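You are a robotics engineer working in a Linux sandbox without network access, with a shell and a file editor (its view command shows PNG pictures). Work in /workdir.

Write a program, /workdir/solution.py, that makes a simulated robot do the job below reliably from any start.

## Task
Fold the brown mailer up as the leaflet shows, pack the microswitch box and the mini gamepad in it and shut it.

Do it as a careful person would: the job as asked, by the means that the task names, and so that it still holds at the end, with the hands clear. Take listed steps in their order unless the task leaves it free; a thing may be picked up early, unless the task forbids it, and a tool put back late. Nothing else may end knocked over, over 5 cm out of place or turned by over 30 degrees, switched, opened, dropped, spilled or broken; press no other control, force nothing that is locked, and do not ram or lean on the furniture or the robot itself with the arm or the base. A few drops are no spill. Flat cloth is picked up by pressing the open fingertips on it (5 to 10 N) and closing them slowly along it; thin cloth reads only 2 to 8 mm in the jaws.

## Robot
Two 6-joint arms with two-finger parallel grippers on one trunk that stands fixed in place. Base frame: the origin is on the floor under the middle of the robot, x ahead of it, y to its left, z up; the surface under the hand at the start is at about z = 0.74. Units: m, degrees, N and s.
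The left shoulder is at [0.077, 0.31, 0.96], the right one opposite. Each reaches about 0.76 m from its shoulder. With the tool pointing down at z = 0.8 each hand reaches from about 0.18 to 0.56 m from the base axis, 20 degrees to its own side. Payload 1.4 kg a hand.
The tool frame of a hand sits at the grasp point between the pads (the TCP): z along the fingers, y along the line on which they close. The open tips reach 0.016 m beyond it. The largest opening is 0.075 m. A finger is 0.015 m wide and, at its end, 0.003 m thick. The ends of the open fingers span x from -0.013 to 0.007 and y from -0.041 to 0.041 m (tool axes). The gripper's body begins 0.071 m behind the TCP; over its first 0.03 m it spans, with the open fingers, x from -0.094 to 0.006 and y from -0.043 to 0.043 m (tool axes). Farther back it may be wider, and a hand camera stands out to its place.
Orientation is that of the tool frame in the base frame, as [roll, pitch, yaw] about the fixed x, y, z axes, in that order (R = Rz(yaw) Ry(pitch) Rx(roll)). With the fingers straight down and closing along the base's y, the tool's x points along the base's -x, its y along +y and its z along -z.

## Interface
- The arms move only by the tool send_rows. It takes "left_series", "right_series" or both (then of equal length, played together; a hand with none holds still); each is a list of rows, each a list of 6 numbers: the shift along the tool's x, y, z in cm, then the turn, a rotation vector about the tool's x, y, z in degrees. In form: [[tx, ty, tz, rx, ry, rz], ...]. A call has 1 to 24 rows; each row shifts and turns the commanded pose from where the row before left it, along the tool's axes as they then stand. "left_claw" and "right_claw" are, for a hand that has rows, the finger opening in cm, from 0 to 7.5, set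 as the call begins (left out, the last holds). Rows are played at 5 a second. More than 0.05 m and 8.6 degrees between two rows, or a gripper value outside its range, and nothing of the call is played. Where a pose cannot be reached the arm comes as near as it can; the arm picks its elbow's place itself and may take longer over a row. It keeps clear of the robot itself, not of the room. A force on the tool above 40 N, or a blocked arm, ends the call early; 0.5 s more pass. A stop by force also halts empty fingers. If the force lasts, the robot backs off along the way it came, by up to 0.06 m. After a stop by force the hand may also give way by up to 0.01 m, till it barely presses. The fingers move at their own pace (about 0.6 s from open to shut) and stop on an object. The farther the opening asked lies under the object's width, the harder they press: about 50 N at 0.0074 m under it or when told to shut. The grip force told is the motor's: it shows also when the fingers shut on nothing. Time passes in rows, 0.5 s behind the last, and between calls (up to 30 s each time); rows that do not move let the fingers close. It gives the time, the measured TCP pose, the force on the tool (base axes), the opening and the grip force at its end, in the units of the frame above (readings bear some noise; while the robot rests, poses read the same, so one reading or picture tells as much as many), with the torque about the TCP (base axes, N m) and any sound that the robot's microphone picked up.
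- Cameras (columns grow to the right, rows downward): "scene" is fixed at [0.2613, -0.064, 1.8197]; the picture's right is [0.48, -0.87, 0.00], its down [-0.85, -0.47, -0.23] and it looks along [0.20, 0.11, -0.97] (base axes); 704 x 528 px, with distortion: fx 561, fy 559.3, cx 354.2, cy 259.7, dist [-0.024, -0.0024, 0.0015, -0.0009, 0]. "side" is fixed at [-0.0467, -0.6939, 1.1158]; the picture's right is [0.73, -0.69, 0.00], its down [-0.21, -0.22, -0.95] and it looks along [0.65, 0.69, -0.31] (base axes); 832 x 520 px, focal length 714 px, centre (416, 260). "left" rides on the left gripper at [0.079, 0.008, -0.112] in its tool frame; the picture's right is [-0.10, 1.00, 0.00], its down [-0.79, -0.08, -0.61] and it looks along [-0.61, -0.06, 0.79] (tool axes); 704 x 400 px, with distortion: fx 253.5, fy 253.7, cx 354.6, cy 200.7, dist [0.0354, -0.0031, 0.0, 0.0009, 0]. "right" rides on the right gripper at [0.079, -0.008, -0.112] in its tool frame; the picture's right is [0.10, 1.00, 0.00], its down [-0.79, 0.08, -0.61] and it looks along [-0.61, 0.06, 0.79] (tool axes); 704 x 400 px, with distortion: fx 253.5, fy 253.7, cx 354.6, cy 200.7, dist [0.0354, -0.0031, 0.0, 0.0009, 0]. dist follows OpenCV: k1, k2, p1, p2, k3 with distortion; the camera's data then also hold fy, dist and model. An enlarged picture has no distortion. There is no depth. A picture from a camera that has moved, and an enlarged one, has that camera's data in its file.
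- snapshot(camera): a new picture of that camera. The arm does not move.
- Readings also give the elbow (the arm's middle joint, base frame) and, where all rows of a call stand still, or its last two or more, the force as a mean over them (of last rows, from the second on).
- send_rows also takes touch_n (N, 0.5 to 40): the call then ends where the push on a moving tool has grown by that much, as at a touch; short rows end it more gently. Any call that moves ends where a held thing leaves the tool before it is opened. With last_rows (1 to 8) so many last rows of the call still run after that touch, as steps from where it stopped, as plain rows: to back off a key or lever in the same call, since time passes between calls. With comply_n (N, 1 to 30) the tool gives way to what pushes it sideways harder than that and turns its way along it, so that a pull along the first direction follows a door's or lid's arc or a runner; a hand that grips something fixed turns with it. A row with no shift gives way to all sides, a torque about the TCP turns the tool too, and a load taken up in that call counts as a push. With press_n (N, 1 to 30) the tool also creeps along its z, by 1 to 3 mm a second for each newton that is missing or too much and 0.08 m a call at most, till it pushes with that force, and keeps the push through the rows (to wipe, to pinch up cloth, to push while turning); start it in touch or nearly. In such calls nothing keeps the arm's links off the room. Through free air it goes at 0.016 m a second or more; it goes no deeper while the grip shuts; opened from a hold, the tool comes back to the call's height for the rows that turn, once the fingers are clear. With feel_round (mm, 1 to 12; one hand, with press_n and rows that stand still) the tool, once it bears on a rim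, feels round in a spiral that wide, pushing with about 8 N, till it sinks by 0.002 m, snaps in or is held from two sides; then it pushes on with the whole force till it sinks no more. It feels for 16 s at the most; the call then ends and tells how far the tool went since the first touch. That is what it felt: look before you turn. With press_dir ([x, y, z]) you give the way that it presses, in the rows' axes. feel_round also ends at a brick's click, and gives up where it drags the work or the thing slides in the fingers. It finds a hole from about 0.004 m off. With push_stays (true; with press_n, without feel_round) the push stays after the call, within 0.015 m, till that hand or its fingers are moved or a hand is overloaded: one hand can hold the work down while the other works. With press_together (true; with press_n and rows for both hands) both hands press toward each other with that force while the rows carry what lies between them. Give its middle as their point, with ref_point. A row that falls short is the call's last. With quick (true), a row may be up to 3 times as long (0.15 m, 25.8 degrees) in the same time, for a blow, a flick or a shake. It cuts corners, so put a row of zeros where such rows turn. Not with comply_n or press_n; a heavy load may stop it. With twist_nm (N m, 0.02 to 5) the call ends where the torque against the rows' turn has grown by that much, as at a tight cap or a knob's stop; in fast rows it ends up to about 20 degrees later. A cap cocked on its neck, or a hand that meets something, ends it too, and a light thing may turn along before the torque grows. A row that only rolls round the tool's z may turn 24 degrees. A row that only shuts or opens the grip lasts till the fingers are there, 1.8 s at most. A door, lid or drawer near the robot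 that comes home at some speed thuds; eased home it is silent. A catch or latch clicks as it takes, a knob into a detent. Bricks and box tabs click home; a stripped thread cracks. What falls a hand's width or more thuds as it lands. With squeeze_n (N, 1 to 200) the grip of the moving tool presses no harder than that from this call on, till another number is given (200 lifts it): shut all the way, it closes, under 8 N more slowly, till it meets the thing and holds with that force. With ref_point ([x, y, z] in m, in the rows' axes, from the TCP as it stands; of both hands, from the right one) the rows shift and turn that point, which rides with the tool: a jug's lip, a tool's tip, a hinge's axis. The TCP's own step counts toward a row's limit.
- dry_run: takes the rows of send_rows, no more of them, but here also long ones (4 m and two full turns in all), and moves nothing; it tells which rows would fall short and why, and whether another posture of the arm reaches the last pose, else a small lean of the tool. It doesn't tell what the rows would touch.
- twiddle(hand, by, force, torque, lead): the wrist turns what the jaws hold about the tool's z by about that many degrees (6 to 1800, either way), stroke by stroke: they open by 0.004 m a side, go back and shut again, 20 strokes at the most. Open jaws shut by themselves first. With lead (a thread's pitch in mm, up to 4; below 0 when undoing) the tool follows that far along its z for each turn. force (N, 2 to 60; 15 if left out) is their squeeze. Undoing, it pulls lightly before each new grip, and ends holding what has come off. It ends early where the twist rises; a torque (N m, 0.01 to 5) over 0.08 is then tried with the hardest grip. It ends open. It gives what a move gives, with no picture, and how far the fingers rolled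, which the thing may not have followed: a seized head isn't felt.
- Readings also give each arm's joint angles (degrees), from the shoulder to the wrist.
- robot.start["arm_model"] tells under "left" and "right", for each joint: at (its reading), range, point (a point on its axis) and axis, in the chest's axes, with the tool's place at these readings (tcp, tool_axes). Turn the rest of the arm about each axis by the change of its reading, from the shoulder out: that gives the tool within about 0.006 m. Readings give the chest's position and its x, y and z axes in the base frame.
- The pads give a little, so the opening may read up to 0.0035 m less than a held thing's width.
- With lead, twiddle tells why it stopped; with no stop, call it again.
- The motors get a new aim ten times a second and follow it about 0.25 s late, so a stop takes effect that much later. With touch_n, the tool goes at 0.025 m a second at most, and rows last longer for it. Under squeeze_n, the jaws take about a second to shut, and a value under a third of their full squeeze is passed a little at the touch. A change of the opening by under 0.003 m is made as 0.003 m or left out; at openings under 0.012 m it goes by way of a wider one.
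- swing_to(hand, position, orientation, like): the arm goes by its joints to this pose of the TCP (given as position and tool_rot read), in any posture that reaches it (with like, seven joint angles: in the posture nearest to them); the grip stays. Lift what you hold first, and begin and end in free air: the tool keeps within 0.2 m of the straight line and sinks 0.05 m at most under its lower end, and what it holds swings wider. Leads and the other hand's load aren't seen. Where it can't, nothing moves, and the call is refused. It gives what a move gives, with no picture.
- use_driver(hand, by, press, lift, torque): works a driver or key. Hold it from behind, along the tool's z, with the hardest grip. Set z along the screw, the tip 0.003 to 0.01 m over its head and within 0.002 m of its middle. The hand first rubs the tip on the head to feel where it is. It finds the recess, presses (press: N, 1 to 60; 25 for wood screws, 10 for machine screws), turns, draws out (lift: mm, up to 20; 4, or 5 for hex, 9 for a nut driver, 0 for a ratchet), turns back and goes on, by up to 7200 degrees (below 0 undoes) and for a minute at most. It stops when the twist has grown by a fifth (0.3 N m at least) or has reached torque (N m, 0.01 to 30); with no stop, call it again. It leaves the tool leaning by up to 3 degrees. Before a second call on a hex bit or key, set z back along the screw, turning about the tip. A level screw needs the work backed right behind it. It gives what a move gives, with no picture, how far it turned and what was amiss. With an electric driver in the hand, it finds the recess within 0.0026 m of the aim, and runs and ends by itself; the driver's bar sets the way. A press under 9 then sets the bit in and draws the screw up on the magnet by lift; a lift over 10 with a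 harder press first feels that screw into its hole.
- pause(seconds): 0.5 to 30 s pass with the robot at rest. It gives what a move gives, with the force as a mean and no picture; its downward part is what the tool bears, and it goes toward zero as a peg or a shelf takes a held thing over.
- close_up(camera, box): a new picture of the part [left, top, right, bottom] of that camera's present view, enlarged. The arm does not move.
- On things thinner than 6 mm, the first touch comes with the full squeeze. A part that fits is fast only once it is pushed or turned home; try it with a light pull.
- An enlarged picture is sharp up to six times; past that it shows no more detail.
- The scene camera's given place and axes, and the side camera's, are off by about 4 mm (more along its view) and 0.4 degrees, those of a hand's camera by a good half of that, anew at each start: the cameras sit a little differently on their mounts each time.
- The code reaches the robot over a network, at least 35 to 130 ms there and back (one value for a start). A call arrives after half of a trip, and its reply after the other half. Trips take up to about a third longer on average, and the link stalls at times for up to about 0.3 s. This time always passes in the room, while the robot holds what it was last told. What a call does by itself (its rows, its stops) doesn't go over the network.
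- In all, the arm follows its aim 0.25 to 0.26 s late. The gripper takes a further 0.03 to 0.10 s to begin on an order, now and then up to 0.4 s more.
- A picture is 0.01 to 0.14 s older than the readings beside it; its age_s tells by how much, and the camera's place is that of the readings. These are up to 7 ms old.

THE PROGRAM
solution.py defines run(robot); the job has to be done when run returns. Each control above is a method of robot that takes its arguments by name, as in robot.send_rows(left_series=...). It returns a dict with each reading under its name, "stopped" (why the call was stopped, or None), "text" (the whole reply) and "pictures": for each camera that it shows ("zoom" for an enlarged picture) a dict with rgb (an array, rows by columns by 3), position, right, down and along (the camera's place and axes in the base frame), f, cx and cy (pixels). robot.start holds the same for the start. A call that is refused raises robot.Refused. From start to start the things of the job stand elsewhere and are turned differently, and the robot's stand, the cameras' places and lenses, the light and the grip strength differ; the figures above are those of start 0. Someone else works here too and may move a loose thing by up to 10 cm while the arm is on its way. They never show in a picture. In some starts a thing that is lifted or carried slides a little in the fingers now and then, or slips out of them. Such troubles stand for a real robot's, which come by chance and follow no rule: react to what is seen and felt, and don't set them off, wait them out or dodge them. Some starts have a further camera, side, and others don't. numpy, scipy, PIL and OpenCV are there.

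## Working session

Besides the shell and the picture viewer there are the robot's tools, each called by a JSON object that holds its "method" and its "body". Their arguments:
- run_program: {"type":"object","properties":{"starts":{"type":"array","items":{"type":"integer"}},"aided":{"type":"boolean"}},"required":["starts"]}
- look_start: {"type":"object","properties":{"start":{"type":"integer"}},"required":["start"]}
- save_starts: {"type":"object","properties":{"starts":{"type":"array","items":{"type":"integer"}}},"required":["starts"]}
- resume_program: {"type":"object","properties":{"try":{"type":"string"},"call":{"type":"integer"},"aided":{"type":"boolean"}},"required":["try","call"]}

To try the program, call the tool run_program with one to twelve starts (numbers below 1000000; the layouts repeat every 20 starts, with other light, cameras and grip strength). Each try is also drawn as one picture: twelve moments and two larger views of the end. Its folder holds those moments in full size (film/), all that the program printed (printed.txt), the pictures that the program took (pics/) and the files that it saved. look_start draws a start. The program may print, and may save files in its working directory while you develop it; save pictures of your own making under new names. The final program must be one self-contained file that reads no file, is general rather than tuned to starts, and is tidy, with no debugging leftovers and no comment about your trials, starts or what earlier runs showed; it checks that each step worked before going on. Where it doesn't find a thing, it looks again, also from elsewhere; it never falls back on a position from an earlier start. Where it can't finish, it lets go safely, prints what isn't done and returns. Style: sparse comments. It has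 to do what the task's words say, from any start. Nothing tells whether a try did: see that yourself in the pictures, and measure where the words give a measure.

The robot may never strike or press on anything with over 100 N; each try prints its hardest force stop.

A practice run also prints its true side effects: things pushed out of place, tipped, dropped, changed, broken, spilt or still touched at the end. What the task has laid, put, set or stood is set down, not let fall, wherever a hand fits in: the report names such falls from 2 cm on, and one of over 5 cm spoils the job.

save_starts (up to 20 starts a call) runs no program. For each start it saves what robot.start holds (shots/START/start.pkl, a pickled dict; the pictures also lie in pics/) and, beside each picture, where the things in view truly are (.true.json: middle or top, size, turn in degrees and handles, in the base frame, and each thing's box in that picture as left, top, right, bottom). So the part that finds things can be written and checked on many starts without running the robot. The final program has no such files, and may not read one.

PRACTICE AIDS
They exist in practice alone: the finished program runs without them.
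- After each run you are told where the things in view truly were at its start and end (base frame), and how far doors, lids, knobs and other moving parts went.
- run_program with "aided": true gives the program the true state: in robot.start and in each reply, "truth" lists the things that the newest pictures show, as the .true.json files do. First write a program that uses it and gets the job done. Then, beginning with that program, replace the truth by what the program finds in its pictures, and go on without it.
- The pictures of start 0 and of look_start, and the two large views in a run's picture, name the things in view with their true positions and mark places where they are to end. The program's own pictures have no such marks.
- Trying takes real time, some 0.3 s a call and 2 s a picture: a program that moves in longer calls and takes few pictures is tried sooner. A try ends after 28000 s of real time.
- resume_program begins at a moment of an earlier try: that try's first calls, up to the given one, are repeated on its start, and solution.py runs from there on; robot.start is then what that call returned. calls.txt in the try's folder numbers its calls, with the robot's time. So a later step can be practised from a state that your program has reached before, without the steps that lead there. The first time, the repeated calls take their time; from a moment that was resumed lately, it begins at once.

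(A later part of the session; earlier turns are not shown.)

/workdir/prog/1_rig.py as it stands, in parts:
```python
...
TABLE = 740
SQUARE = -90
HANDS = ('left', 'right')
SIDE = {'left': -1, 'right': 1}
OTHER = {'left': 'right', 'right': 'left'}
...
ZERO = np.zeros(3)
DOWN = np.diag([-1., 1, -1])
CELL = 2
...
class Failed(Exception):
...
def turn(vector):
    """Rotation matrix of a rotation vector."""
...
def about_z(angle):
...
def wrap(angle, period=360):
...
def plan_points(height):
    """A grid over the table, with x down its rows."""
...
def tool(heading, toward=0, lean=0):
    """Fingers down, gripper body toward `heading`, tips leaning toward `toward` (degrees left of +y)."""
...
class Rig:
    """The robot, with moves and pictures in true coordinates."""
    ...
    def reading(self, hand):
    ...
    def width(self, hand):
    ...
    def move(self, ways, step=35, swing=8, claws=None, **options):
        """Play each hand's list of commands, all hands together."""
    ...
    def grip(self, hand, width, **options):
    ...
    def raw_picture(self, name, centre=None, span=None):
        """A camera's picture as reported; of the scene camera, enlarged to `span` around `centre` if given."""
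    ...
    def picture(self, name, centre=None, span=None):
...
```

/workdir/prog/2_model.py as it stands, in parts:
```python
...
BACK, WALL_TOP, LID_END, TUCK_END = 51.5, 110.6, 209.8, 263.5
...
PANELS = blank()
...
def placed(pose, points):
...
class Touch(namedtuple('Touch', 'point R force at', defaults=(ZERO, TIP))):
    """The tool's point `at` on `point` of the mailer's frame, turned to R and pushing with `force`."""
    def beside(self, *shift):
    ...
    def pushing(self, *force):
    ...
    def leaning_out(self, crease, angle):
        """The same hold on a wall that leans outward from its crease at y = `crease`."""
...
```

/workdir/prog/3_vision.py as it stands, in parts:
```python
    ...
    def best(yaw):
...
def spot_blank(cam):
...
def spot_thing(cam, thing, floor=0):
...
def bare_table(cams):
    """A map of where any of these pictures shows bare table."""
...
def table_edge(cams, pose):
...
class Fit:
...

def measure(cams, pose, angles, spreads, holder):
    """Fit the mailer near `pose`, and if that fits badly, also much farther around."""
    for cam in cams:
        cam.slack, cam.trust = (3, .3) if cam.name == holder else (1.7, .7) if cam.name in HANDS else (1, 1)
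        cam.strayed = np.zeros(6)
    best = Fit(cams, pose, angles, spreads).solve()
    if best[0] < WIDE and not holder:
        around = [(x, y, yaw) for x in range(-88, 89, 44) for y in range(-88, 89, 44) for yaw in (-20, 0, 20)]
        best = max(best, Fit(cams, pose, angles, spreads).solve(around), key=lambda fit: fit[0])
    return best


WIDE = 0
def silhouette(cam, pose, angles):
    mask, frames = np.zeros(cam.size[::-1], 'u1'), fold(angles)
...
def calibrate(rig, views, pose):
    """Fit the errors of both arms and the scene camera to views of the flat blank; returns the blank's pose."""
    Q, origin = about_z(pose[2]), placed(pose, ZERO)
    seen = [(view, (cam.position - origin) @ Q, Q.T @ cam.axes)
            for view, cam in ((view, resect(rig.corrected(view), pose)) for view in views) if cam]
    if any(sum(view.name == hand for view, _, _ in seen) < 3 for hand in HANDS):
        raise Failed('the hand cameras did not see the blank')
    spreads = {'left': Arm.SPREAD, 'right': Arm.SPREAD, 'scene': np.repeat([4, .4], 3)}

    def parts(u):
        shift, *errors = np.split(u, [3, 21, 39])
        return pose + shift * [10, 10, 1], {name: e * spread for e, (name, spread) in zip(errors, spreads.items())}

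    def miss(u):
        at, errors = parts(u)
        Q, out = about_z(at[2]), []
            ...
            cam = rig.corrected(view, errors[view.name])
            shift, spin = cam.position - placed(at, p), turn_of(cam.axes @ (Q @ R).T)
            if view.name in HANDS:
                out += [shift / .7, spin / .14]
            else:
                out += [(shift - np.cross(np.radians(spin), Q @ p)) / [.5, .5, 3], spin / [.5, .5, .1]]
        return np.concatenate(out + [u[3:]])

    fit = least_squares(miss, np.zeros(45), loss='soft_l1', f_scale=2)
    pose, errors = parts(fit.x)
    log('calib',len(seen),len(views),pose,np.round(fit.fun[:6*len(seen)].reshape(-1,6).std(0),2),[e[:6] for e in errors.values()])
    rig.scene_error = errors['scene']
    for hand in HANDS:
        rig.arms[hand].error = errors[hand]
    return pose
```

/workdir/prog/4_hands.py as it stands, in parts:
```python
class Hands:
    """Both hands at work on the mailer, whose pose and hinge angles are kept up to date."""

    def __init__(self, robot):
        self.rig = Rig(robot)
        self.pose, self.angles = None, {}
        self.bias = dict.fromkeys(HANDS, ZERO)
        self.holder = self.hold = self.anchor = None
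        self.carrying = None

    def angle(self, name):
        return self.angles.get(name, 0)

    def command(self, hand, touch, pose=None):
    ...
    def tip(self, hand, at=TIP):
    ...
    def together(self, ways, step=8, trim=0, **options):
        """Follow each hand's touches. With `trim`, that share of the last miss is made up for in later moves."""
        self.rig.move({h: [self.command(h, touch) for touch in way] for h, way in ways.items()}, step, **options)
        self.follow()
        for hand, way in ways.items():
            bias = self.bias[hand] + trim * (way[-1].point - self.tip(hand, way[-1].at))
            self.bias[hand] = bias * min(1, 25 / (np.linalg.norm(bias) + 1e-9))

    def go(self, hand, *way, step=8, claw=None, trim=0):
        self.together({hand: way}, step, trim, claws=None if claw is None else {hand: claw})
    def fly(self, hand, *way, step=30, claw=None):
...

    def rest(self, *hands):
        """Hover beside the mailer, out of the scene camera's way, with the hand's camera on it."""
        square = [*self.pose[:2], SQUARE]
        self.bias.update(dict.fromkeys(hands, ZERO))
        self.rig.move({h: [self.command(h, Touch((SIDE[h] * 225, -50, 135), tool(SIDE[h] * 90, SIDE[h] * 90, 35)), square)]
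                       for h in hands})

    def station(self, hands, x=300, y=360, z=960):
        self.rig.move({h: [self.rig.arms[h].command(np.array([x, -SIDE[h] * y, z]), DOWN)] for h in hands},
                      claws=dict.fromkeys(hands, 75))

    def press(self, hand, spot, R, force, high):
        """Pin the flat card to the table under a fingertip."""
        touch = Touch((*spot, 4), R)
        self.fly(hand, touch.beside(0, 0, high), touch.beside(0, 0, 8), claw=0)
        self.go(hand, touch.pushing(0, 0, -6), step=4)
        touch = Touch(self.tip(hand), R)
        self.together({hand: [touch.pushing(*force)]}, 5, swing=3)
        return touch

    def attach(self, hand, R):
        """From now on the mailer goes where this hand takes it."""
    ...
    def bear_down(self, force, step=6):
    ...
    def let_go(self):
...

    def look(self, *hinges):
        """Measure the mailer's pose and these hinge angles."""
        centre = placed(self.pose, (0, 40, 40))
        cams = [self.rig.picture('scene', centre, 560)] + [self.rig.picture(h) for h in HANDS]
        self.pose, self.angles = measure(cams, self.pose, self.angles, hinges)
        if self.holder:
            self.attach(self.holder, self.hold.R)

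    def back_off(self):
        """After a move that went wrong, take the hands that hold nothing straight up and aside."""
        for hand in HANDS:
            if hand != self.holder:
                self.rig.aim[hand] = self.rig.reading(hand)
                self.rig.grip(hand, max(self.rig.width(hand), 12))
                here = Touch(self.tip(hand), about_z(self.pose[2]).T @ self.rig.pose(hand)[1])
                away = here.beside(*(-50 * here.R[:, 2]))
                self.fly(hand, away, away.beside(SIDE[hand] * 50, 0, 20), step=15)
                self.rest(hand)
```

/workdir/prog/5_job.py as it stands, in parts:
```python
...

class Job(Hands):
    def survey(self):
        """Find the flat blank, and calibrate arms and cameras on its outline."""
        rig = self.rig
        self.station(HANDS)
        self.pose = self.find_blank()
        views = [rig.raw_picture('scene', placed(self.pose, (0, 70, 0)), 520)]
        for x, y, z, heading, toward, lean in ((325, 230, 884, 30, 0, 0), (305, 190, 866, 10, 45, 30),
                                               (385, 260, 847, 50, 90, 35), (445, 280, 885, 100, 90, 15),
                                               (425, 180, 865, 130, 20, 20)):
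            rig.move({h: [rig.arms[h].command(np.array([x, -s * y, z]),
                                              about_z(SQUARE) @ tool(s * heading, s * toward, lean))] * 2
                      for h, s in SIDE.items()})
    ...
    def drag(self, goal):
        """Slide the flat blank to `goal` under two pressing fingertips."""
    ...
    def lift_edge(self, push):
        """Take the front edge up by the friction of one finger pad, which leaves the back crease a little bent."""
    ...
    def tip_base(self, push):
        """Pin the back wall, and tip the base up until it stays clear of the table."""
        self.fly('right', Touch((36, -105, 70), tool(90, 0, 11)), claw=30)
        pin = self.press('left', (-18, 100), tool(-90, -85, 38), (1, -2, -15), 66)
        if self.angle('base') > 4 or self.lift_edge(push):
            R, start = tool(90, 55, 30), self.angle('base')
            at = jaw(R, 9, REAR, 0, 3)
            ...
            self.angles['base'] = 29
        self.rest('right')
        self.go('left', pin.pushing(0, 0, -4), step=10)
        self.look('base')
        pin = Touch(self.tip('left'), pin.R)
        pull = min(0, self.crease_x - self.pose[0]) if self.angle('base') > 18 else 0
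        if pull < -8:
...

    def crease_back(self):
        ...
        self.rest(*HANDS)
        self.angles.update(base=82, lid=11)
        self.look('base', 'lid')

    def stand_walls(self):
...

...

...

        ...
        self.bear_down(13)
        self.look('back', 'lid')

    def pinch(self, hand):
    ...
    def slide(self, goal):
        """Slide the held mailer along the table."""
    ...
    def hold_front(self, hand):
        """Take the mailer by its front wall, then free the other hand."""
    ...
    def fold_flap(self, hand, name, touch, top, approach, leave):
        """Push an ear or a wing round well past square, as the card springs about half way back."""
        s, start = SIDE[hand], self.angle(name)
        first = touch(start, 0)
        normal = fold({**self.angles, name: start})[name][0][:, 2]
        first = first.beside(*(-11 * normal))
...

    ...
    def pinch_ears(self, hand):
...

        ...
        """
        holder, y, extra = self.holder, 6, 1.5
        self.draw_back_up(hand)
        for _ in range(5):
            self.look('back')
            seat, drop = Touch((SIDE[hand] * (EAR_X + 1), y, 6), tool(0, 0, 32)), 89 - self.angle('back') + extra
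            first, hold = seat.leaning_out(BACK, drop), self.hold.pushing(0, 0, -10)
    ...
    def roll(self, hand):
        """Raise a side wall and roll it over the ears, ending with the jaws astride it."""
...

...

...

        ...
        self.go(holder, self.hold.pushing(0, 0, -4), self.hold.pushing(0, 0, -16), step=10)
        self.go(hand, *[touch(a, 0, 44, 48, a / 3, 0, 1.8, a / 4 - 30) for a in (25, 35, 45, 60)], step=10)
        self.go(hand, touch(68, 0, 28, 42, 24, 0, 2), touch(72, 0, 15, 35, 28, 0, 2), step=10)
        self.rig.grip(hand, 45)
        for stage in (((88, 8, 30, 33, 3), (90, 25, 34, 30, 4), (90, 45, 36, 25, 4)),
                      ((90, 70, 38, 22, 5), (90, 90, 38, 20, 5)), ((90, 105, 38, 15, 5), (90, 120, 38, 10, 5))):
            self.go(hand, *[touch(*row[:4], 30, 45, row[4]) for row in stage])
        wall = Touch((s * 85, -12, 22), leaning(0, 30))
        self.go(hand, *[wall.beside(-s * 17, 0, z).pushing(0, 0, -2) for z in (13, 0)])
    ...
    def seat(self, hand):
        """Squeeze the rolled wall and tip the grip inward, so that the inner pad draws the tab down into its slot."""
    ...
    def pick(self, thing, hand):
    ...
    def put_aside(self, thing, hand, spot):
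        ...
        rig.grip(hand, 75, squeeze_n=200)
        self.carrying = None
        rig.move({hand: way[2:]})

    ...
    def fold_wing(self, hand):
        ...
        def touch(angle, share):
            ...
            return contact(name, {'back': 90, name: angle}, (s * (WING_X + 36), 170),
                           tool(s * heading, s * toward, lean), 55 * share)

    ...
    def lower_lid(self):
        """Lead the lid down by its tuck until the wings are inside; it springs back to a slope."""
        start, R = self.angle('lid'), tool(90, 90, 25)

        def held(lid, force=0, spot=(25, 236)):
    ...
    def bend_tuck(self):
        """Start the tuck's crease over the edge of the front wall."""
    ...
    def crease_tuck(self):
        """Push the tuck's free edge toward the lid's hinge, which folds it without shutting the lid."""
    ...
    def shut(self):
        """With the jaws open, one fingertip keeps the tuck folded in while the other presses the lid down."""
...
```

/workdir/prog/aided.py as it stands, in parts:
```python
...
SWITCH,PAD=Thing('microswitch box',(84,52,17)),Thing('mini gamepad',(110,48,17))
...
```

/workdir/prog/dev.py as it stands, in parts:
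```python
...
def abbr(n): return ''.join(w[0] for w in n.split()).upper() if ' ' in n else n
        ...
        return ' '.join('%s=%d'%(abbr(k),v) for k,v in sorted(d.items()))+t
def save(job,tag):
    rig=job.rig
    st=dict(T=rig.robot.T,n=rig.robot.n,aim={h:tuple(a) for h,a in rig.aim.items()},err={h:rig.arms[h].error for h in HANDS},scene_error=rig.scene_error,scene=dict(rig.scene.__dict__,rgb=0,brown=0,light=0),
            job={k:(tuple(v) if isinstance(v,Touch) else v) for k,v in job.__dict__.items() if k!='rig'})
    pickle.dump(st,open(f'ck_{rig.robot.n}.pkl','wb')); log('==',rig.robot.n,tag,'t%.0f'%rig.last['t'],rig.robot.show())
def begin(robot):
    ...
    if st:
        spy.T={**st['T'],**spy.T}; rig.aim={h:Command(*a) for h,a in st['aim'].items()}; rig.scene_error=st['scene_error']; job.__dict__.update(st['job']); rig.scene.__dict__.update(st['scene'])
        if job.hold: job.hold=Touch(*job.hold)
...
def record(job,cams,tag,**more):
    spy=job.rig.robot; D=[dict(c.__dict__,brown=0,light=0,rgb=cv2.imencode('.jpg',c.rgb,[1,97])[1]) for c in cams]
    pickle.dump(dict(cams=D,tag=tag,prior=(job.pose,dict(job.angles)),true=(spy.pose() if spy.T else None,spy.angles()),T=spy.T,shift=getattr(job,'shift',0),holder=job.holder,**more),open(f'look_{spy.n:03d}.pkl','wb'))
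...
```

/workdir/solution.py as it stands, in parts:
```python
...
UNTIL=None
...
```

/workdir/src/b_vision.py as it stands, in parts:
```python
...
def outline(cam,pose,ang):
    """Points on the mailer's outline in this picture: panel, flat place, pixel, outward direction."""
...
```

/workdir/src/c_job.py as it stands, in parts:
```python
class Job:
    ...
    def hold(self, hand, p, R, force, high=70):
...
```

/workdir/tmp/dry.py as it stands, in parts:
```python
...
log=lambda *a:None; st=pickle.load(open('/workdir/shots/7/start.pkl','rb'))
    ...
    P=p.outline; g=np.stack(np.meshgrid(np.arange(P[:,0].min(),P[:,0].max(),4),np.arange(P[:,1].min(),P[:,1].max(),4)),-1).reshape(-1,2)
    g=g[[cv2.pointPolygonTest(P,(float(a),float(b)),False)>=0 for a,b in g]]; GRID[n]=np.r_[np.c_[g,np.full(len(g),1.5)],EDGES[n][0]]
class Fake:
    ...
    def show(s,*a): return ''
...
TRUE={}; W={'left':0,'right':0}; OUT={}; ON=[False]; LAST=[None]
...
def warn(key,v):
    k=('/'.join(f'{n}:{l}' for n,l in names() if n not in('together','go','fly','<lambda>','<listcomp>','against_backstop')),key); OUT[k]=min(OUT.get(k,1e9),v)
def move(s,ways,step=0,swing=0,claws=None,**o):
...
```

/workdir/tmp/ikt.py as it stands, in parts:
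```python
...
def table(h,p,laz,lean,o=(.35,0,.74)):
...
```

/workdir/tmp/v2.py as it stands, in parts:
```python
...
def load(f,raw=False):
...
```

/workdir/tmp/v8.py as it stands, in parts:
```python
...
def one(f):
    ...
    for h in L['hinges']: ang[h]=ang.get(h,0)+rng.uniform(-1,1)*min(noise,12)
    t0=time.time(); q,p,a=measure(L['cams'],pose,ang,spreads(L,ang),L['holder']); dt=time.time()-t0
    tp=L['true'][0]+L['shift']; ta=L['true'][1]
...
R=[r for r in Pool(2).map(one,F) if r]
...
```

```bash
cd /workdir; python3 - <<'E'
p='prog/3_vision.py'; s=open(p).read()
s=s.replace("def measure(cams, pose, angles, spreads, holder):","def measure(cams, pose, angles, spreads, loaded):")
s=s.replace('''"""Fit the mailer near `pose`, and if that fits badly, also much farther around."""''','''"""Fit the mailer near `pose`, and if that fits badly, much farther around. `loaded` hands bend under their load."""''')
s=s.replace("(3, .3) if cam.name == holder else","(3, .3) if cam.name in loaded else").replace("if best[0] < WIDE and not holder:","if best[0] < .22 and not loaded:").replace("WIDE = 0\n","")
s=s.replace('''    if any(sum(view.name == hand for view, _, _ in seen) < 3 for hand in HANDS):
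        raise Failed('the hand cameras did not see the blank')
''','')
s=s.replace('''    fit = least_squares(miss, np.zeros(45), loss='soft_l1', f_scale=2)
    pose, errors = parts(fit.x)
''','''    while True:
        names = [view.name for view, _, _ in seen]
        if 'scene' not in names or min(map(names.count, HANDS)) < 3:
            raise Failed('the cameras did not see the blank well enough')
        fit = least_squares(miss, np.zeros(45), loss='soft_l1', f_scale=2)
        misses = np.linalg.norm(fit.fun[:6 * len(seen)].reshape(-1, 6), axis=1)
        if misses.max() < 6.5:
            break
        del seen[misses.argmax()]
    pose, errors = parts(fit.x)
''')
s=s.replace("np.round(fit.fun[:6*len(seen)].reshape(-1,6).std(0),2),[e[:6] for e in errors.values()])","misses)")
open(p,'w').write(s)
for p in ('tmp/v8.py','tmp/v9.py'):
    s=open(p).read().replace(",L['holder'])",",L.get('loaded',[L['holder']] if L['holder'] else []))"); open(p,'w').write(s)

p='prog/4_hands.py'; s=open(p).read()
s=s.replace('''        self.carrying = None
''','''        self.loaded = set()
''')
s=s.replace('''            self.bias[hand] = bias * min(1, 25 / (np.linalg.norm(bias) + 1e-9))
''','''            self.bias[hand] = bias * min(1, 25 / (np.linalg.norm(bias) + 1e-9))
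            (self.loaded.add if way[-1].force.any() else self.loaded.discard)(hand)
''')
a=s.index('    def rest(self'); b=s.index('    def press(')
s=s[:a]+'''    def rest(self, *hands):
        """Hover beside the mailer, out of the scene camera's way, with the hand's camera on it."""
        square, z = [*self.pose[:2], SQUARE], 200 if self.angle('lid') > 25 else 135
        self.bias.update(dict.fromkeys(hands, ZERO))
        self.loaded -= set(hands)
        self.rig.move({h: [self.command(h, Touch((SIDE[h] * 225, -50, z), tool(SIDE[h] * 90, SIDE[h] * 90, 35)), square)]
                       for h in hands})

    def station(self, hands, x=300, y=360, z=960):
        self.rig.move({h: [self.rig.arms[h].command(np.array([x, -SIDE[h] * y, z]), DOWN)] for h in hands},
                      claws=dict.fromkeys(hands, 75))

'''+s[b:]
a=s.index('    def look(self')
s=s[:a]+'''    def look(self, *hinges):
        """Measure the mailer's pose and these hinge angles."""
        cams = [self.rig.picture('scene', placed(self.pose, (0, 40, 40)), 560)] + [self.rig.picture(h) for h in HANDS]
        spreads = {'back': 3} if self.angle('back') > 45 > self.angle('left outer') else {}
        spreads.update(dict.fromkeys(hinges, 18))
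        loaded = self.loaded | {self.holder} - {None}
        quality, pose, angles = self.measure(cams, self.pose, self.angles, spreads, loaded)
        if quality < (.02 if loaded else .1):
            raise Failed('the mailer does not look as it should')
        self.pose, self.angles = pose, angles
        if self.holder:
            self.attach(self.holder, self.hold.R)
        return cams

    def find(self, thing):
        """Where a thing lies on the table, seen from several places if need be."""
        for lookout in (None, *LOOKOUTS):
            if lookout:
                self.station([h for h in HANDS if h != self.holder], *lookout)
            for name in ('scene', *HANDS):
                score, pose = spot_thing(self.rig.picture(name), thing)
                if score > SURE:
                    return pose
        raise Failed(f'the {thing.name} is not to be seen')

    def back_off(self):
        """After a move that went wrong, draw back the hands that do not hold the mailer."""
        if self.holder and not self.pinching(self.holder):
            self.holder = None
        for hand in HANDS:
            if hand != self.holder:
                self.rig.aim[hand] = self.rig.reading(hand)
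                self.rig.grip(hand, min(self.rig.width(hand) + 12, 75), squeeze_n=200)
                here = Touch(self.tip(hand), about_z(self.pose[2]).T @ self.rig.pose(hand)[1])
                if abs(here.point[0]) < 200 or here.point[2] < 60:
                    away = here.beside(*(-45 * here.R[:, 2]))
                    way = [away, away.beside(SIDE[hand] * 50, 0, 25)]
                    self.fly(hand, here, *[touch for touch in way if self.command(hand, touch).margin >= 0], step=15)
                self.rest(hand)
        if self.holder:
            self.bear_down(13)

    def pinching(self, hand):
        return .8 < self.rig.width(hand) < 7

    def pinch(self, hand):
        self.rig.grip(hand, 0, squeeze_n=200)
        if not self.pinching(hand):
            raise Failed(f'the {hand} hand missed the card')

    def insist(self, step, *args, hinges=(), done=lambda: True, tries=3):
        """Repeat a step until it has worked; after a mishap, back off and look at these hinges first."""
        for _ in range(tries):
            try:
                step(*args)
                if done():
                    return
                reason = Failed('the card did not go where it should')
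            except Failed as mishap:
                reason = mishap
                self.back_off()
                self.look(*hinges)
        raise reason
'''
s=s.replace("class Hands:","LOOKOUTS = (300, 360, 960), (380, 250, 1000), (260, 470, 1000)\nSURE = .47\n\n\nclass Hands:",1)
s=s.replace("    def angle(self, name):","    measure = staticmethod(measure)\n\n    def angle(self, name):",1)
open(p,'w').write(s)
E
grep -n "def " prog/5_job.py
```

```text
4:def swing(x, R, at, angle, radius, inward=0, onward=0, z=0):
12:    def survey(self):
29:    def drag(self, goal):
36:        def reach(hand, point, force=ZERO):
56:    def lift_edge(self, push):
77:    def tip_base(self, push):
104:    def crease_back(self):
127:    def stand_walls(self):
131:        def grasp(radius, angle, beyond=0):
135:        def lowered(angle):
148:    def pinch(self, hand):
153:    def slide(self, goal):
160:    def hold_front(self, hand):
172:    def fold_flap(self, hand, name, touch, top, approach, leave):
187:    def fold_back_ear(self, hand):
192:        def touch(angle, share):
199:    def fold_front_ear(self, hand):
202:        def touch(angle, share):
208:    def draw_back_up(self, hand):
213:        def touch(back):
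225:    def pinch_ears(self, hand):
261:    def roll(self, hand):
266:        def leaning(aside, ahead):
269:        def touch(raised, rolled, reach, aside, ahead, width, force, y=-12):
290:    def seat(self, hand):
307:    def pick(self, thing, hand):
312:        def at(z):
325:    def put_aside(self, thing, hand, spot):
337:    def pack(self, thing, hand, floor):
362:    def fold_wing(self, hand):
366:        def touch(angle, share):
373:    def lower_lid(self):
377:        def held(lid, force=0, spot=(25, 236)):
380:        def under_jaw(lid, width):
399:    def backstop(self, force=0):
402:    def against_backstop(self, touches, step=8, trim=0):
407:    def set_backstop(self):
412:    def clear_backstop(self):
418:    def tuck_face(lid, tuck, moment=0, reach=42):
423:    def tuck_edge(lid, tuck, lean=0, force=0):
427:    def bend_tuck(self):
439:    def leave_tuck(self, **expected):
445:    def crease_tuck(self):
459:    def shut(self):
464:        def on_tuck(lid, angle, reach=32):
469:        def on_both(lid, angle):
476:        def on_lid(lid, force):
```

```bash
cd /workdir; python3 - <<'E'
p='prog/4_hands.py'; s=open(p).read()
a=s.index('    def insist(')
s=s[:a]+'''    def insist(self, done, step, *args, hinges=(), tries=3):
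        """Repeat a step until `done` holds; after a mishap, back off and look at these hinges first."""
        reason = 'the card would not go where it should'
        for _ in range(tries):
            if done():
                return
            try:
                step(*args)
            except Failed as mishap:
                reason = mishap
                log('MISHAP',mishap,[(f.name,f.lineno) for f in traceback.extract_tb(sys.exc_info()[2])][1:4])
                self.back_off()
                self.look(*hinges)
        if not done():
            raise Failed(reason)

    def bring(self, hinge, least, step, *args, also=(), tries=3):
        self.insist(lambda: self.angle(hinge) >= least, step, *args, hinges=(*also, hinge), tries=tries)
'''
open(p,'w').write(s)

p='prog/5_job.py'; s=open(p).read()
def cut(name,new):
    global s
    a=s.index(f'    def {name}('); b=s.find('\n    def ',a+10); b2=s.find('\n    @',a+10)
    b=min(x for x in (b,b2,len(s)) if x>0); s=s[:a]+new+s[b+(not new):]
cut('pinch','')
cut('survey','''    def find_blank(self):
        for lookout in LOOKOUTS:
            self.station(HANDS, *lookout)
            for name in ('scene', *HANDS):
                score, pose = spot_blank(self.rig.picture(name))
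                if score > .6:
                    return pose
        raise Failed('the mailer is not to be seen')

    def survey(self):
        """Find the flat blank, and calibrate arms and cameras on its outline."""
        rig, pose = self.rig, self.find_blank()
        views = [rig.raw_picture('scene', placed(pose, (0, 70, 0)), 520)]
        for x, y, z, heading, toward, lean in ((325, 230, 884, 30, 0, 0), (305, 190, 866, 10, 45, 30),
                                               (385, 260, 847, 50, 90, 35), (445, 280, 885, 100, 90, 15),
                                               (425, 180, 865, 130, 20, 20)):
            rig.move({h: [rig.arms[h].command(np.array([x, -s * y, z]),
                                              about_z(SQUARE) @ tool(s * heading, s * toward, lean))] * 2
                      for h, s in SIDE.items()})
            views += [rig.raw_picture(h) for h in HANDS]
        self.station(HANDS)
        self.pose = calibrate(rig, views, pose)
''')
cut('hold_front','''    def hold_front(self, hand):
        """Take the mailer by its front wall and keep that upright, then free the other hand."""
        s, lean = SIDE[hand], 0 if self.holder else max(0, 86 - self.angle('front'))
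        upright = Touch((s * 40, -50, 34), tool(s * 90, s * 90, 36))
        touch = upright.leaning_out(-BACK, lean)
        self.fly(hand, *[upright.beside(s * x, 0, z).leaning_out(-BACK, lean) for x, z in ((50, 56), (20, 36))], touch, claw=35)
        self.pinch(hand)
        if lean > 5:
            self.go(hand, *[upright.leaning_out(-BACK, a).pushing(0, 0, -10) for a in np.linspace(lean, 0, 4)])
        self.go(hand, Touch(self.tip(hand), upright.R).pushing(0, 0, -13), step=6)
        if self.holder:
            self.let_go()
        self.attach(hand, upright.R)
        self.angles['front'] = 89
        self.look()

    def held_by(self, hand):
        self.insist(lambda: self.holder == hand, self.hold_front, hand, hinges=('front',))
''')
s=s.replace('''        s, start = SIDE[hand], self.angle(name)
        first = touch(start, 0)
''','''        self.held_by(OTHER[hand])
        s, start = SIDE[hand], self.angle(name)
        first = touch(start, 0)
''')
s=s.replace("tool(s * heading, s * toward, lean), 55 * share)","tool(s * heading, s * toward, lean), 75 * share)")
s=s.replace('''        holder, y, extra = self.holder, 6, 1.5
''','''        holder, y, extra = OTHER[hand], 6, 1.5
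        self.held_by(holder)
''')
s=s.replace('''        self.go(hand, *[touch(a, 0, 44, 48, a / 3, 0, 1.8, a / 4 - 30) for a in (25, 35, 45, 60)], step=10)
''','''        self.go(hand, *[touch(a, 0, 44, 48, a / 3, 0, 1.8, a / 4 - 30) for a in (25, 35, 45, 60)], step=10)
        self.angles.update({outer: 55, top: 8, inner: 7})
        self.look(outer)
        if self.angle(outer) < 30:
            self.angles.update({top: 0, inner: 0})
            raise Failed(f'the {hand} side wall slipped off the finger')
''')
cut('seat','''    def seat(self, hand):
        """Squeeze the rolled wall and tip the grip inward, so that the inner pad draws the tab down into its slot."""
        s, clicks = SIDE[hand], self.rig.clicks
        wall = Touch((s * 85, -7, 30), tool(0, 0, 42), ZERO, np.array([0, 0, 5.]))
        self.go(hand, wall.beside(-s * 10, 0, 0))
        for push in (13, 18, 10):
            self.go(hand, *[wall.pushing(0, 0, -2)] * 3, step=4, claw=8)
            for tilt in (0, 5, 10, 13, 17):
                if tilt < 15 or self.rig.clicks == clicks:
                    tilted = Touch(self.tip(hand, wall.at), turn([0, -s * tilt, 0]) @ wall.R, ZERO, wall.at)
                    self.go(hand, tilted.pushing(0, 0, -push))
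            self.go(hand, wall, step=12)
            self.go(hand, wall, wall, claw=30)
            if self.rig.clicks > clicks:
                break
        else:
            self.rig.grip(hand, 60)
        self.fly(hand, wall.beside(0, -12, 58), wall.beside(s * 95, -12, 78), step=20)
        self.rest(hand)
        rolled = {f'{hand} outer': 90, f'{hand} top': 81, f'{hand} inner': 98}
        self.angles.update(rolled)
        self.look(f'{hand} outer', 'back')
        if self.angle(f'{hand} outer') > 78:
            self.angles.update({**rolled, f'{hand} front ear': 90, f'{hand} back ear': 90})
''')
cut('pick','''    def pick(self, thing):
        """Grip a thing across its width with the hand on its side; returns that hand, its turn and its tip's height."""
        rig, pose = self.rig, self.find(thing)
        hand = self.sides[thing] = 'left' if pose[1] > 0 else 'right'

        def over(z, flip):
            return rig.arms[hand].command(np.array([*pose[:2], TABLE + z]), about_z(pose[2] + flip) @ DOWN)

        for _ in range(3):
            flip = max((0, 180), key=lambda flip: over(100, flip).margin)
            rig.move({hand: [over(110, flip)] * 2}, claws={hand: 75}, squeeze_n=200)
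            score, seen = spot_thing(rig.picture(hand), thing)
            seen = seen if score > SURE else self.find(thing)
            step = np.r_[seen[:2] - pose[:2], wrap(seen[2] - pose[2], 180)]
            pose = pose + step
            if np.abs(step).max() < 15:
                break
        rig.move({hand: [over(40, flip)]})
        rig.move({hand: [over(4, flip)] * 2}, 12)
        height = rig.tip(hand)[2] - TABLE
        if height > 11:
            raise Failed(f'the fingers came down on the {thing.name}')
        rig.grip(hand, 0, squeeze_n=20)
        rig.grip(hand, 0)
        self.check_grip(hand, thing)
        return hand, about_z(pose[2] + flip) @ DOWN, height

    def check_grip(self, hand, thing):
        if abs(self.rig.width(hand) - thing.size[1]) > 6:
            raise Failed(f'the {thing.name} is not in the {hand} hand')
''')
cut('put_aside','''    def put_aside(self, thing):
        """Move a thing that lies in the hands' way to the nearest free spot farther out."""
        rig, pose = self.rig, self.find(thing)
        self.sides[thing] = 'left' if pose[1] > 0 else 'right'
        if abs(pose[1]) < 305:
            plan = plan_points(0)[..., :2]
            distance = np.linalg.norm(plan - pose[:2], axis=2)
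            free = bare_table([rig.picture(name) for name in ('scene', *HANDS)]) | (distance < 75)
            room = cv2.distanceTransform(cv2.medianBlur(free.astype('u1'), 5), cv2.DIST_L2, 3) * CELL
            aside = (plan[..., 1] * np.sign(pose[1]) > 330) & (abs(plan[..., 0] - 400) < 110)
            spot = plan[aside][(distance + 10 * np.maximum(80 - room, 0))[aside].argmin()]
            hand, R, height = self.pick(thing)
            here = rig.tip(hand)[:2]
            way = [rig.arms[hand].command(np.array([*at, TABLE + z]), R)
                   for at, z in ((here, 18), (spot, 18), (spot, height - 1), (spot, 110))]
            for command, step in zip(way, (8, 20, 6)):
                rig.move({hand: [command]}, step)
            self.check_grip(hand, thing)
            rig.grip(hand, 75, squeeze_n=200)
            rig.move({hand: way[3:]})
            self.station([hand])
        self.cleared.add(thing)
''')
cut('pack','''    def turn_tray(self, yaw):
        if np.any(abs(self.pose - (400, 0, yaw)) > (25, 25, 7)):
            if not self.holder:
                self.held_by('left')
            self.slide((400, 0, yaw))
            self.bear_down(10)
            self.look()

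    def pack(self, thing, floor):
        """Turn the tray toward the thing's side, and set the thing down in its middle on what lies `floor` high."""
        rig = self.rig
        self.turn_tray(SQUARE - SIDE[self.sides[thing]] * 28)
        if self.holder:
            self.let_go()
        hand, R, height = self.pick(thing)
        s, here = SIDE[hand], rig.tip(hand)[:2]
        lifts = [rig.arms[hand].command(np.array([*here, TABLE + z]), R) for z in (20, 80, 100, 130, 160, 180)]
        rig.move({hand: lifts[:1]}, 10)
        self.look()
        self.check_grip(hand, thing)
        rig.move({hand: [lift for lift in lifts if lift.margin > 2][-1:]}, 20)
        spot = Touch((s * 4, 1, floor + height), tool(s * 90, 0, 4))
        over = Touch((s * 4, -1, 72), spot.R)
        self.fly(hand, over.beside(s * 220, -8, 108), over.beside(s * 120, -18, 103), over.beside(s * 30, -18, 38),
                 over.beside(0, -1, 8))
        self.go(hand, over, step=12, trim=.7)
        self.go(hand, spot.beside(0, 0, 14), step=10)
        self.go(hand, spot.beside(0, 0, 3), spot.pushing(0, 0, -2), step=5)
        self.go(hand, spot, spot, claw=thing.size[1] + 7)
        self.go(hand, spot.beside(0, 0, 25), over.beside(0, -2, 13), step=12)
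        views = [rig.picture(hand)]
        self.fly(hand, over.beside(s * 40, -18, 28), over.beside(s * 130, -28, 28))
        rig.grip(hand, 35, squeeze_n=200)
        self.rest(hand)
        for cam in views + self.look():
            score, pose = spot_thing(cam, thing, floor)
            x, y, _ = (placed(pose, ZERO) - placed(self.pose, ZERO)) @ about_z(self.pose[2])
            log('packed?',cam.name,'%.2f %.0f %.0f'%(score,x,y))
            if score > .3 and abs(x) < 45 and abs(y) < 28:
                self.packed.add(thing)
''')
s=s.replace('''        self.rest('right')
        self.angles['lid'] = 50
        self.look('lid')
''','''        self.angles['lid'] = 46
        self.rest('right')
        self.look('lid', 'tuck')
''')
s=s.replace('''        start, R = self.angle('lid'), tool(90, 90, 25)
''','''        if self.holder:
            self.let_go()
            self.look('lid')
        start, R = self.angle('lid'), tool(90, 90, 25)
''')
s=s.replace("self.angles.update(base=82, lid=11)\n        self.look('base', 'lid')","self.angles['base'] = 80\n        self.look('base')")
s=s.replace("        self.look('back', 'lid')\n","        self.look('back')\n")
s=s.replace("    def tip_base(self, push):","    def tip_base(self, pushes):").replace("self.lift_edge(push):","self.lift_edge(next(pushes)):")
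s=s.replace('''stays clear of the table."""
''','''stays clear of the table."""
        self.lay_square()
''')
s=s.replace("min(0, self.crease_x - self.pose[0])","min(0, max(345, self.edge + 65) - self.pose[0])")
s=s.replace('''class Job(Hands):
''','''class Job(Hands):
    def __init__(self, robot):
        super().__init__(robot)
        self.edge, self.sides, self.cleared, self.packed = None, {}, set(), set()

''')
s+='''
    def lay_square(self):
        """Bring the flat blank square before the robot, with all of it on the table."""
        goal = np.array([max(330, self.edge + 137), 0, SQUARE])

        def toward_goal():
            self.drag(np.array([*goal[:2], self.pose[2] + np.clip(wrap(SQUARE - self.pose[2]), -45, 45)]))

        self.insist(lambda: self.angle('base') > 10 or np.all(abs(self.pose - goal) < (8, 15, 4)), toward_goal, tries=6)

    def prepare(self):
        for retries in (2, 1, 0):
            try:
                self.survey()
                break
            except Failed:
                if not retries:
                    raise
        self.look()
        self.edge = table_edge([self.rig.picture(name) for name in ('scene', *HANDS)], self.pose)
        for thing in (SWITCH, PAD):
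            self.insist(lambda: thing in self.cleared, self.put_aside, thing)

    def raise_walls(self):
        self.bring('base', 18, self.tip_base, iter((7, 9, 6, 10, 8)), tries=5)
        self.bring('base', 75, self.crease_back)
        self.bring('back', 45, self.stand_walls, also=('base', 'front'))
        self.held_by('left')
        self.slide((420, 0, SQUARE))
        self.bear_down(13)
        self.look('back')

    def fold_ears(self):
        for hand in HANDS[::-1]:
            self.bring(f'{hand} back ear', 80, self.fold_back_ear, hand)
            self.bring(f'{hand} front ear', 80, self.fold_front_ear, hand)

    def roll_side(self, hand):
        if self.angle(f'{OTHER[hand]} outer') > 78:
            self.held_by(OTHER[hand])
        else:
            self.insist(lambda: self.holder == OTHER[hand], self.pinch_ears, OTHER[hand], hinges=('front', 'back'))
        self.roll(hand)
        self.seat(hand)

    def roll_sides(self):
        for hand in HANDS[::-1]:
            self.bring(f'{hand} outer', 78, self.roll_side, hand)
        self.angles.update(front=89.5, back=89.5)

    def pack_both(self):
        for thing, floor in ((SWITCH, 3), (PAD, 20)):
            self.insist(lambda: thing in self.packed, self.pack, thing, floor, tries=4)

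    def fold_wings(self):
        self.turn_tray(SQUARE)
        for hand in HANDS[::-1]:
            self.bring(f'{hand} wing', 76, self.fold_wing, hand)

    def tuck_in(self):
        if self.angle('tuck') < 12:
            self.bend_tuck()
        self.crease_tuck()
        if self.angle('tuck') > 42:
            self.shut()

    def close(self):
        self.bring('lid', 28, self.lower_lid)
        self.insist(lambda: self.angle('lid') > 84, self.tuck_in, hinges=('lid', 'tuck'), tries=4)
        self.station(HANDS)

    def give_up(self):
        try:
            self.back_off()
            if self.holder:
                self.let_go()
        except Failed:
            pass


STAGES = {'finding the things': Job.prepare, 'raising the front and back walls': Job.raise_walls,
          'folding in the ears': Job.fold_ears, 'rolling the side walls': Job.roll_sides, 'packing': Job.pack_both,
          'folding the wings': Job.fold_wings, 'shutting the lid': Job.close}


def run(robot):
    job = Job(robot)
    for k, stage in enumerate(STAGES.values()):
        try:
            stage(job)
        except Failed as reason:
            job.give_up()
            print(f'Stopped, as {reason}. Not done: {", ".join(list(STAGES)[k:])}.')
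            return
    print('The mailer is folded, packed and shut.')
'''
open(p,'w').write(s)

open('prog/aided.py','w').write('''ab=lambda n:abbr(n)
def measure_logged(self,cams,pose,angles,spreads,loaded):
    spy=self.rig.robot; q,p,a=measure(cams,pose,angles,spreads,loaded); tag=sys._getframe(2).f_code.co_name
    record(self,cams,tag,hinges=[h for h,v in spreads.items() if v>5],spreads=spreads,loaded=loaded,white=self.rig.table_colours,got=(q,p,a))
    t=''
    if spy.T:
        if not hasattr(self,'shift'): self.shift=p-spy.pose(); log('shift',self.shift)
        e=p-spy.pose()-self.shift; ta=spy.angles(); bad=np.any(abs(e)>(5,5,2.5)) or any(abs(a[h]-ta.get(h,0))>(2 if h=='back' else 5 if h in('lid','base','front') else 9) for h in spreads)
        t='e(%d %d %d) '%tuple(np.round(e))+' '.join('%s/%.0f'%(ab(h),ta.get(h,0)) for h in spreads)
    log('VIS!' if t and bad else '  see',spy.n,tag,'(%d %d %d)'%tuple(np.round(p)),*['%s=%.0f'%(ab(h),a[h]) for h in spreads],'q%.2f'%q,t)
    return q,p,a
Hands.measure=measure_logged
_insist=Hands.insist
def insist(self,done,step,*a,**k):
    n=self.rig.robot.n; count=[0]
    def counted(*a): count[0]+=1; return step(*a)
    _insist(self,done,counted,*a,**k)
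    if self.rig.robot.n>n: save(self,step.__name__+('' if count[0]==1 else '*%d'%count[0]))
    if step.__name__==UNTIL and self.rig.robot.n>n: raise KeyboardInterrupt
Hands.insist=insist
def steps(job): return [(f.__name__,lambda f=f:f(job)) for f in STAGES.values()]
def run(robot):
    job=begin(robot)
    S=steps(job)
    try:
        for k in range(getattr(job,'k',0),len(S)):
            job.k=k; S[k][1](); job.k=k+1; save(job,S[k][0].upper())
            if k==0: log('edge',job.edge,1e3*job.rig.robot.T['mailer leaflet']['centre'][0]-592 if 'mailer leaflet' in job.rig.robot.T else '')
            if S[k][0]==UNTIL: break
    except KeyboardInterrupt: pass
    except Exception: log('ERR',repr(sys.exc_info()[1]),[(f.name,f.lineno) for f in traceback.extract_tb(sys.exc_info()[2])][1:])
    log('end',job.rig.robot.show(True))
''')
p='prog/dev.py'; s=open(p).read()
s=s.replace("scene=dict(rig.scene.__dict__,rgb=0,brown=0,light=0),","scene=dict(rig.scene.__dict__,rgb=0),white=rig.table_colours,")
s=s.replace("job={k:(tuple(v) if isinstance(v,Touch) else v) for k,v in job.__dict__.items() if k!='rig'})","job={k:(tuple(v) if isinstance(v,Touch) else {tuple(t):h for t,h in v.items()} if k=='sides' else {tuple(t) for t in v} if k in('cleared','packed') else v) for k,v in job.__dict__.items() if k!='rig'})")
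s=s.replace("rig.scene.__dict__.update(st['scene'])","rig.scene.__dict__.update(st['scene']); rig.table_colours=st['white']")
s=s.replace("D=[dict(c.__dict__,brown=0,light=0,rgb=","D=[dict(c.__dict__,brown=0,light=0,yellow=0,blue=0,card=0,dark=0,rgb=")
s=s.replace("save(job,tag):\n    rig=job.rig\n","save(job,tag):\n    rig=job.rig\n")
open(p,'w').write(s)
E
python3 mk.py aided && grep -n "EDGES\|job.find\|Job.find\|steps(job)\|_seat\|Hands.look\|Job.pinch" tmp/dry.py | cut -c1-120
```

```text
21:    g=g[[cv2.pointPolygonTest(P,(float(a),float(b)),False)>=0 for a,b in g]]; GRID[n]=np.r_[np.c_[g,np.full(len(g),1.
66:Rig.move=move; Rig.pose=lambda s,h:TRUE.get(h,s.aim[h][:2]); Rig.width=lambda s,h:W[h]; Hands.look=lambda s,*a:(s.hol
67:Job.pinch=lambda s,h:W.update({h:3}); Hands.together=_together
68:Job.find=lambda s,t:(420,-340,20) if t is SWITCH else (420,340,100)
72:_seat=Job.seat; Job.seat=lambda s,*a:_seat(s,*a) or True
74:for name,f in steps(job)[1:]:
```

```bash
cd /workdir; python3 - <<'E'
p='tmp/dry.py'; s=open(p).read()
s=s.replace("EDGES[n][0]]","RIM[OWNER==list(PANELS).index(n)][::2]+[0,0,1.5]]")
a=s.index('Rig.move=move;')
s=s[:a]+'''Rig.move=move; Rig.pose=lambda s,h:TRUE.get(h,s.aim[h][:2]); Rig.width=lambda s,h:W[h]
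def look(s,*a):
    if s.holder: s.attach(s.holder,s.hold.R)
    if sys._getframe(1).f_code.co_name in('pinch_ears','fold_flap') and a!=('front','back') and not s.angle('right outer'): s.angles.update(back=81)
    return [0]
Hands.look=look; Hands.pinch=lambda s,h:W.update({h:3}); Hands.together=_together; Hands.insist=_insist; Job.check_grip=lambda *a:0
Hands.find=lambda s,t:np.array((420,-340,20.) if t is SWITCH else (420,340,100.)); Rig.picture=lambda *a:0
spot_thing=lambda c,t,floor=0:(1,np.array([*job.pose]) if floor else job.find(t))
_seat=Job.seat
job=Job(Fake()); job.pose=np.array([380,0,-85.]); job.edge=float(O.get('edge',250)); job.sides={SWITCH:'right',PAD:'left'}; job.station(HANDS); job.rig.clicks=0
_go=Hands.go
def go(s,*a,**k):
    if sys._getframe(1).f_code.co_name=='seat': s.rig.clicks+=1
    return _go(s,*a,**k)
Hands.go=go
for name,f in steps(job)[1:]:
    ON[0]=ON[0] or name==O.get('from','raise_walls'); f()
    for (a,b),v in OUT.items(): print(a,b,'%.0f'%v)
    OUT.clear()
    if name==O.get('to'): break
'''
s=s.replace("if n not in('together','go','fly','<lambda>','<listcomp>','against_backstop')),key)","if n not in('together','go','fly','<lambda>','<listcomp>','against_backstop','insist','bring',*[f.__name__ for f in STAGES.values()])),key)")
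open(p,'w').write(s)
E
python3 tmp/dry.py edge=120 2>&1 | cut -c1-110 | head -70
```

```text
tip_base:1038/lift_edge:1022 CMD arms fore-j5 15
tip_base:1038/lift_edge:1028 CMD arms fore-j5 23
tip_base:1041 r body chest 0
tip_base:1041 r motor chest -9
tip_base:1041 r cam chest 4
tip_base:1042 r body chest 0
tip_base:1042 r motor chest -24
tip_base:1042 r cam chest 3
tip_base:1042 r j5 chest -3
tip_base:1043 r body chest 0
tip_base:1043 r motor chest -14
tip_base:1043 r j5 chest 4
tip_base:1045 r body chest 0
tip_base:1045 r motor chest -1
tip_base:1045 r cam chest -4
tip_base:1057 l p0 finger-back 0
crease_back:1079 l p0 finger-tuck -0
fold_back_ear:1157/fold_flap:1140 r cam table 6
fold_back_ear:1157/fold_flap:1141 r p0 finger-back 2
fold_back_ear:1157/fold_flap:1141 r cam table 8
fold_front_ear:1166/fold_flap:1141 r p0 j5-tuck 3
fold_back_ear:1157/fold_flap:1133/held_by:1129/hold_front:1117 arms body-finger 12
fold_back_ear:1157/fold_flap:1133/held_by:1129/hold_front:1121 arms finger-finger 8
fold_back_ear:1157/fold_flap:1133/held_by:1129/hold_front:1123/let_go:872 arms finger-finger 8
fold_back_ear:1157/fold_flap:1133/held_by:1129/hold_front:1123/let_go:873/grip:291 arms finger-finger 10
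fold_back_ear:1157/fold_flap:1133/held_by:1129/hold_front:1123/let_go:874 arms finger-finger 9
fold_back_ear:1157/fold_flap:1140 l cam table 6
fold_back_ear:1157/fold_flap:1141 l p0 finger-back -1
fold_back_ear:1157/fold_flap:1141 l cam table 8
fold_front_ear:1166/fold_flap:1141 l p0 j5-tuck 3
roll_side:1550/roll:1253 arms j5-j5 13
roll_side:1551/seat:1266 arms j5-j5 3
roll_side:1551/seat:1266 CMD arms j5-j5 21
roll_side:1551/seat:1273 r p1 finger-RI -0
roll_side:1551/seat:1273 l p1 finger-LI -1
Traceback (most recent call last):
  File "/workdir/tmp/dry.py", line 82, in <module>
    ON[0]=ON[0] or name==O.get('from','raise_walls'); f()
                                                      ~^^
  File "solution.py", line 1696, in <lambda>
  File "solution.py", line 1560, in pack_both
  File "solution.py", line 934, in insist
  File "solution.py", line 1372, in pack
AttributeError: 'int' object has no attribute 'name'
```

```bash
cd /workdir; sed -i 's/Rig.picture=lambda \*a:0/Rig.picture=lambda *a:Fake; Fake.name=0/; s/    return \[0\]/    return [Fake]/' tmp/dry.py; python3 tmp/dry.py from=pack_both 2>&1 | cut -c1-110 | head -40
```

```text
fold_wing:1385/fold_flap:1133/held_by:1129/hold_front:1117 arms finger-finger 10
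fold_wing:1385/fold_flap:1133/held_by:1129/hold_front:1121 arms finger-finger 4
fold_wing:1385/fold_flap:1133/held_by:1129/hold_front:1123/let_go:872 arms finger-finger 4
fold_wing:1385/fold_flap:1133/held_by:1129/hold_front:1123/let_go:873/grip:291 arms finger-finger 8
fold_wing:1385/fold_flap:1133/held_by:1129/hold_front:1123/let_go:874 arms finger-finger 14
lower_lid:1408 r motor chest 2
tuck_in:1570/crease_tuck:1473 r p0 finger-tuck -1
tuck_in:1570/crease_tuck:1473 r p0 body-tuck 5
tuck_in:1570/crease_tuck:1473 r p1 finger-tuck -1
tuck_in:1572/shut:1500 CMD arms body-finger 23
tuck_in:1572/shut:1506 r p0 finger-lid -0
tuck_in:1572/shut:1506 r p0 finger-tuck -1
tuck_in:1572/shut:1506 r p0 body-lid 7
tuck_in:1572/shut:1506 r p0 body-tuck 6
tuck_in:1572/shut:1506 r p1 finger-lid 1
tuck_in:1572/shut:1506 r p1 finger-tuck -1
```

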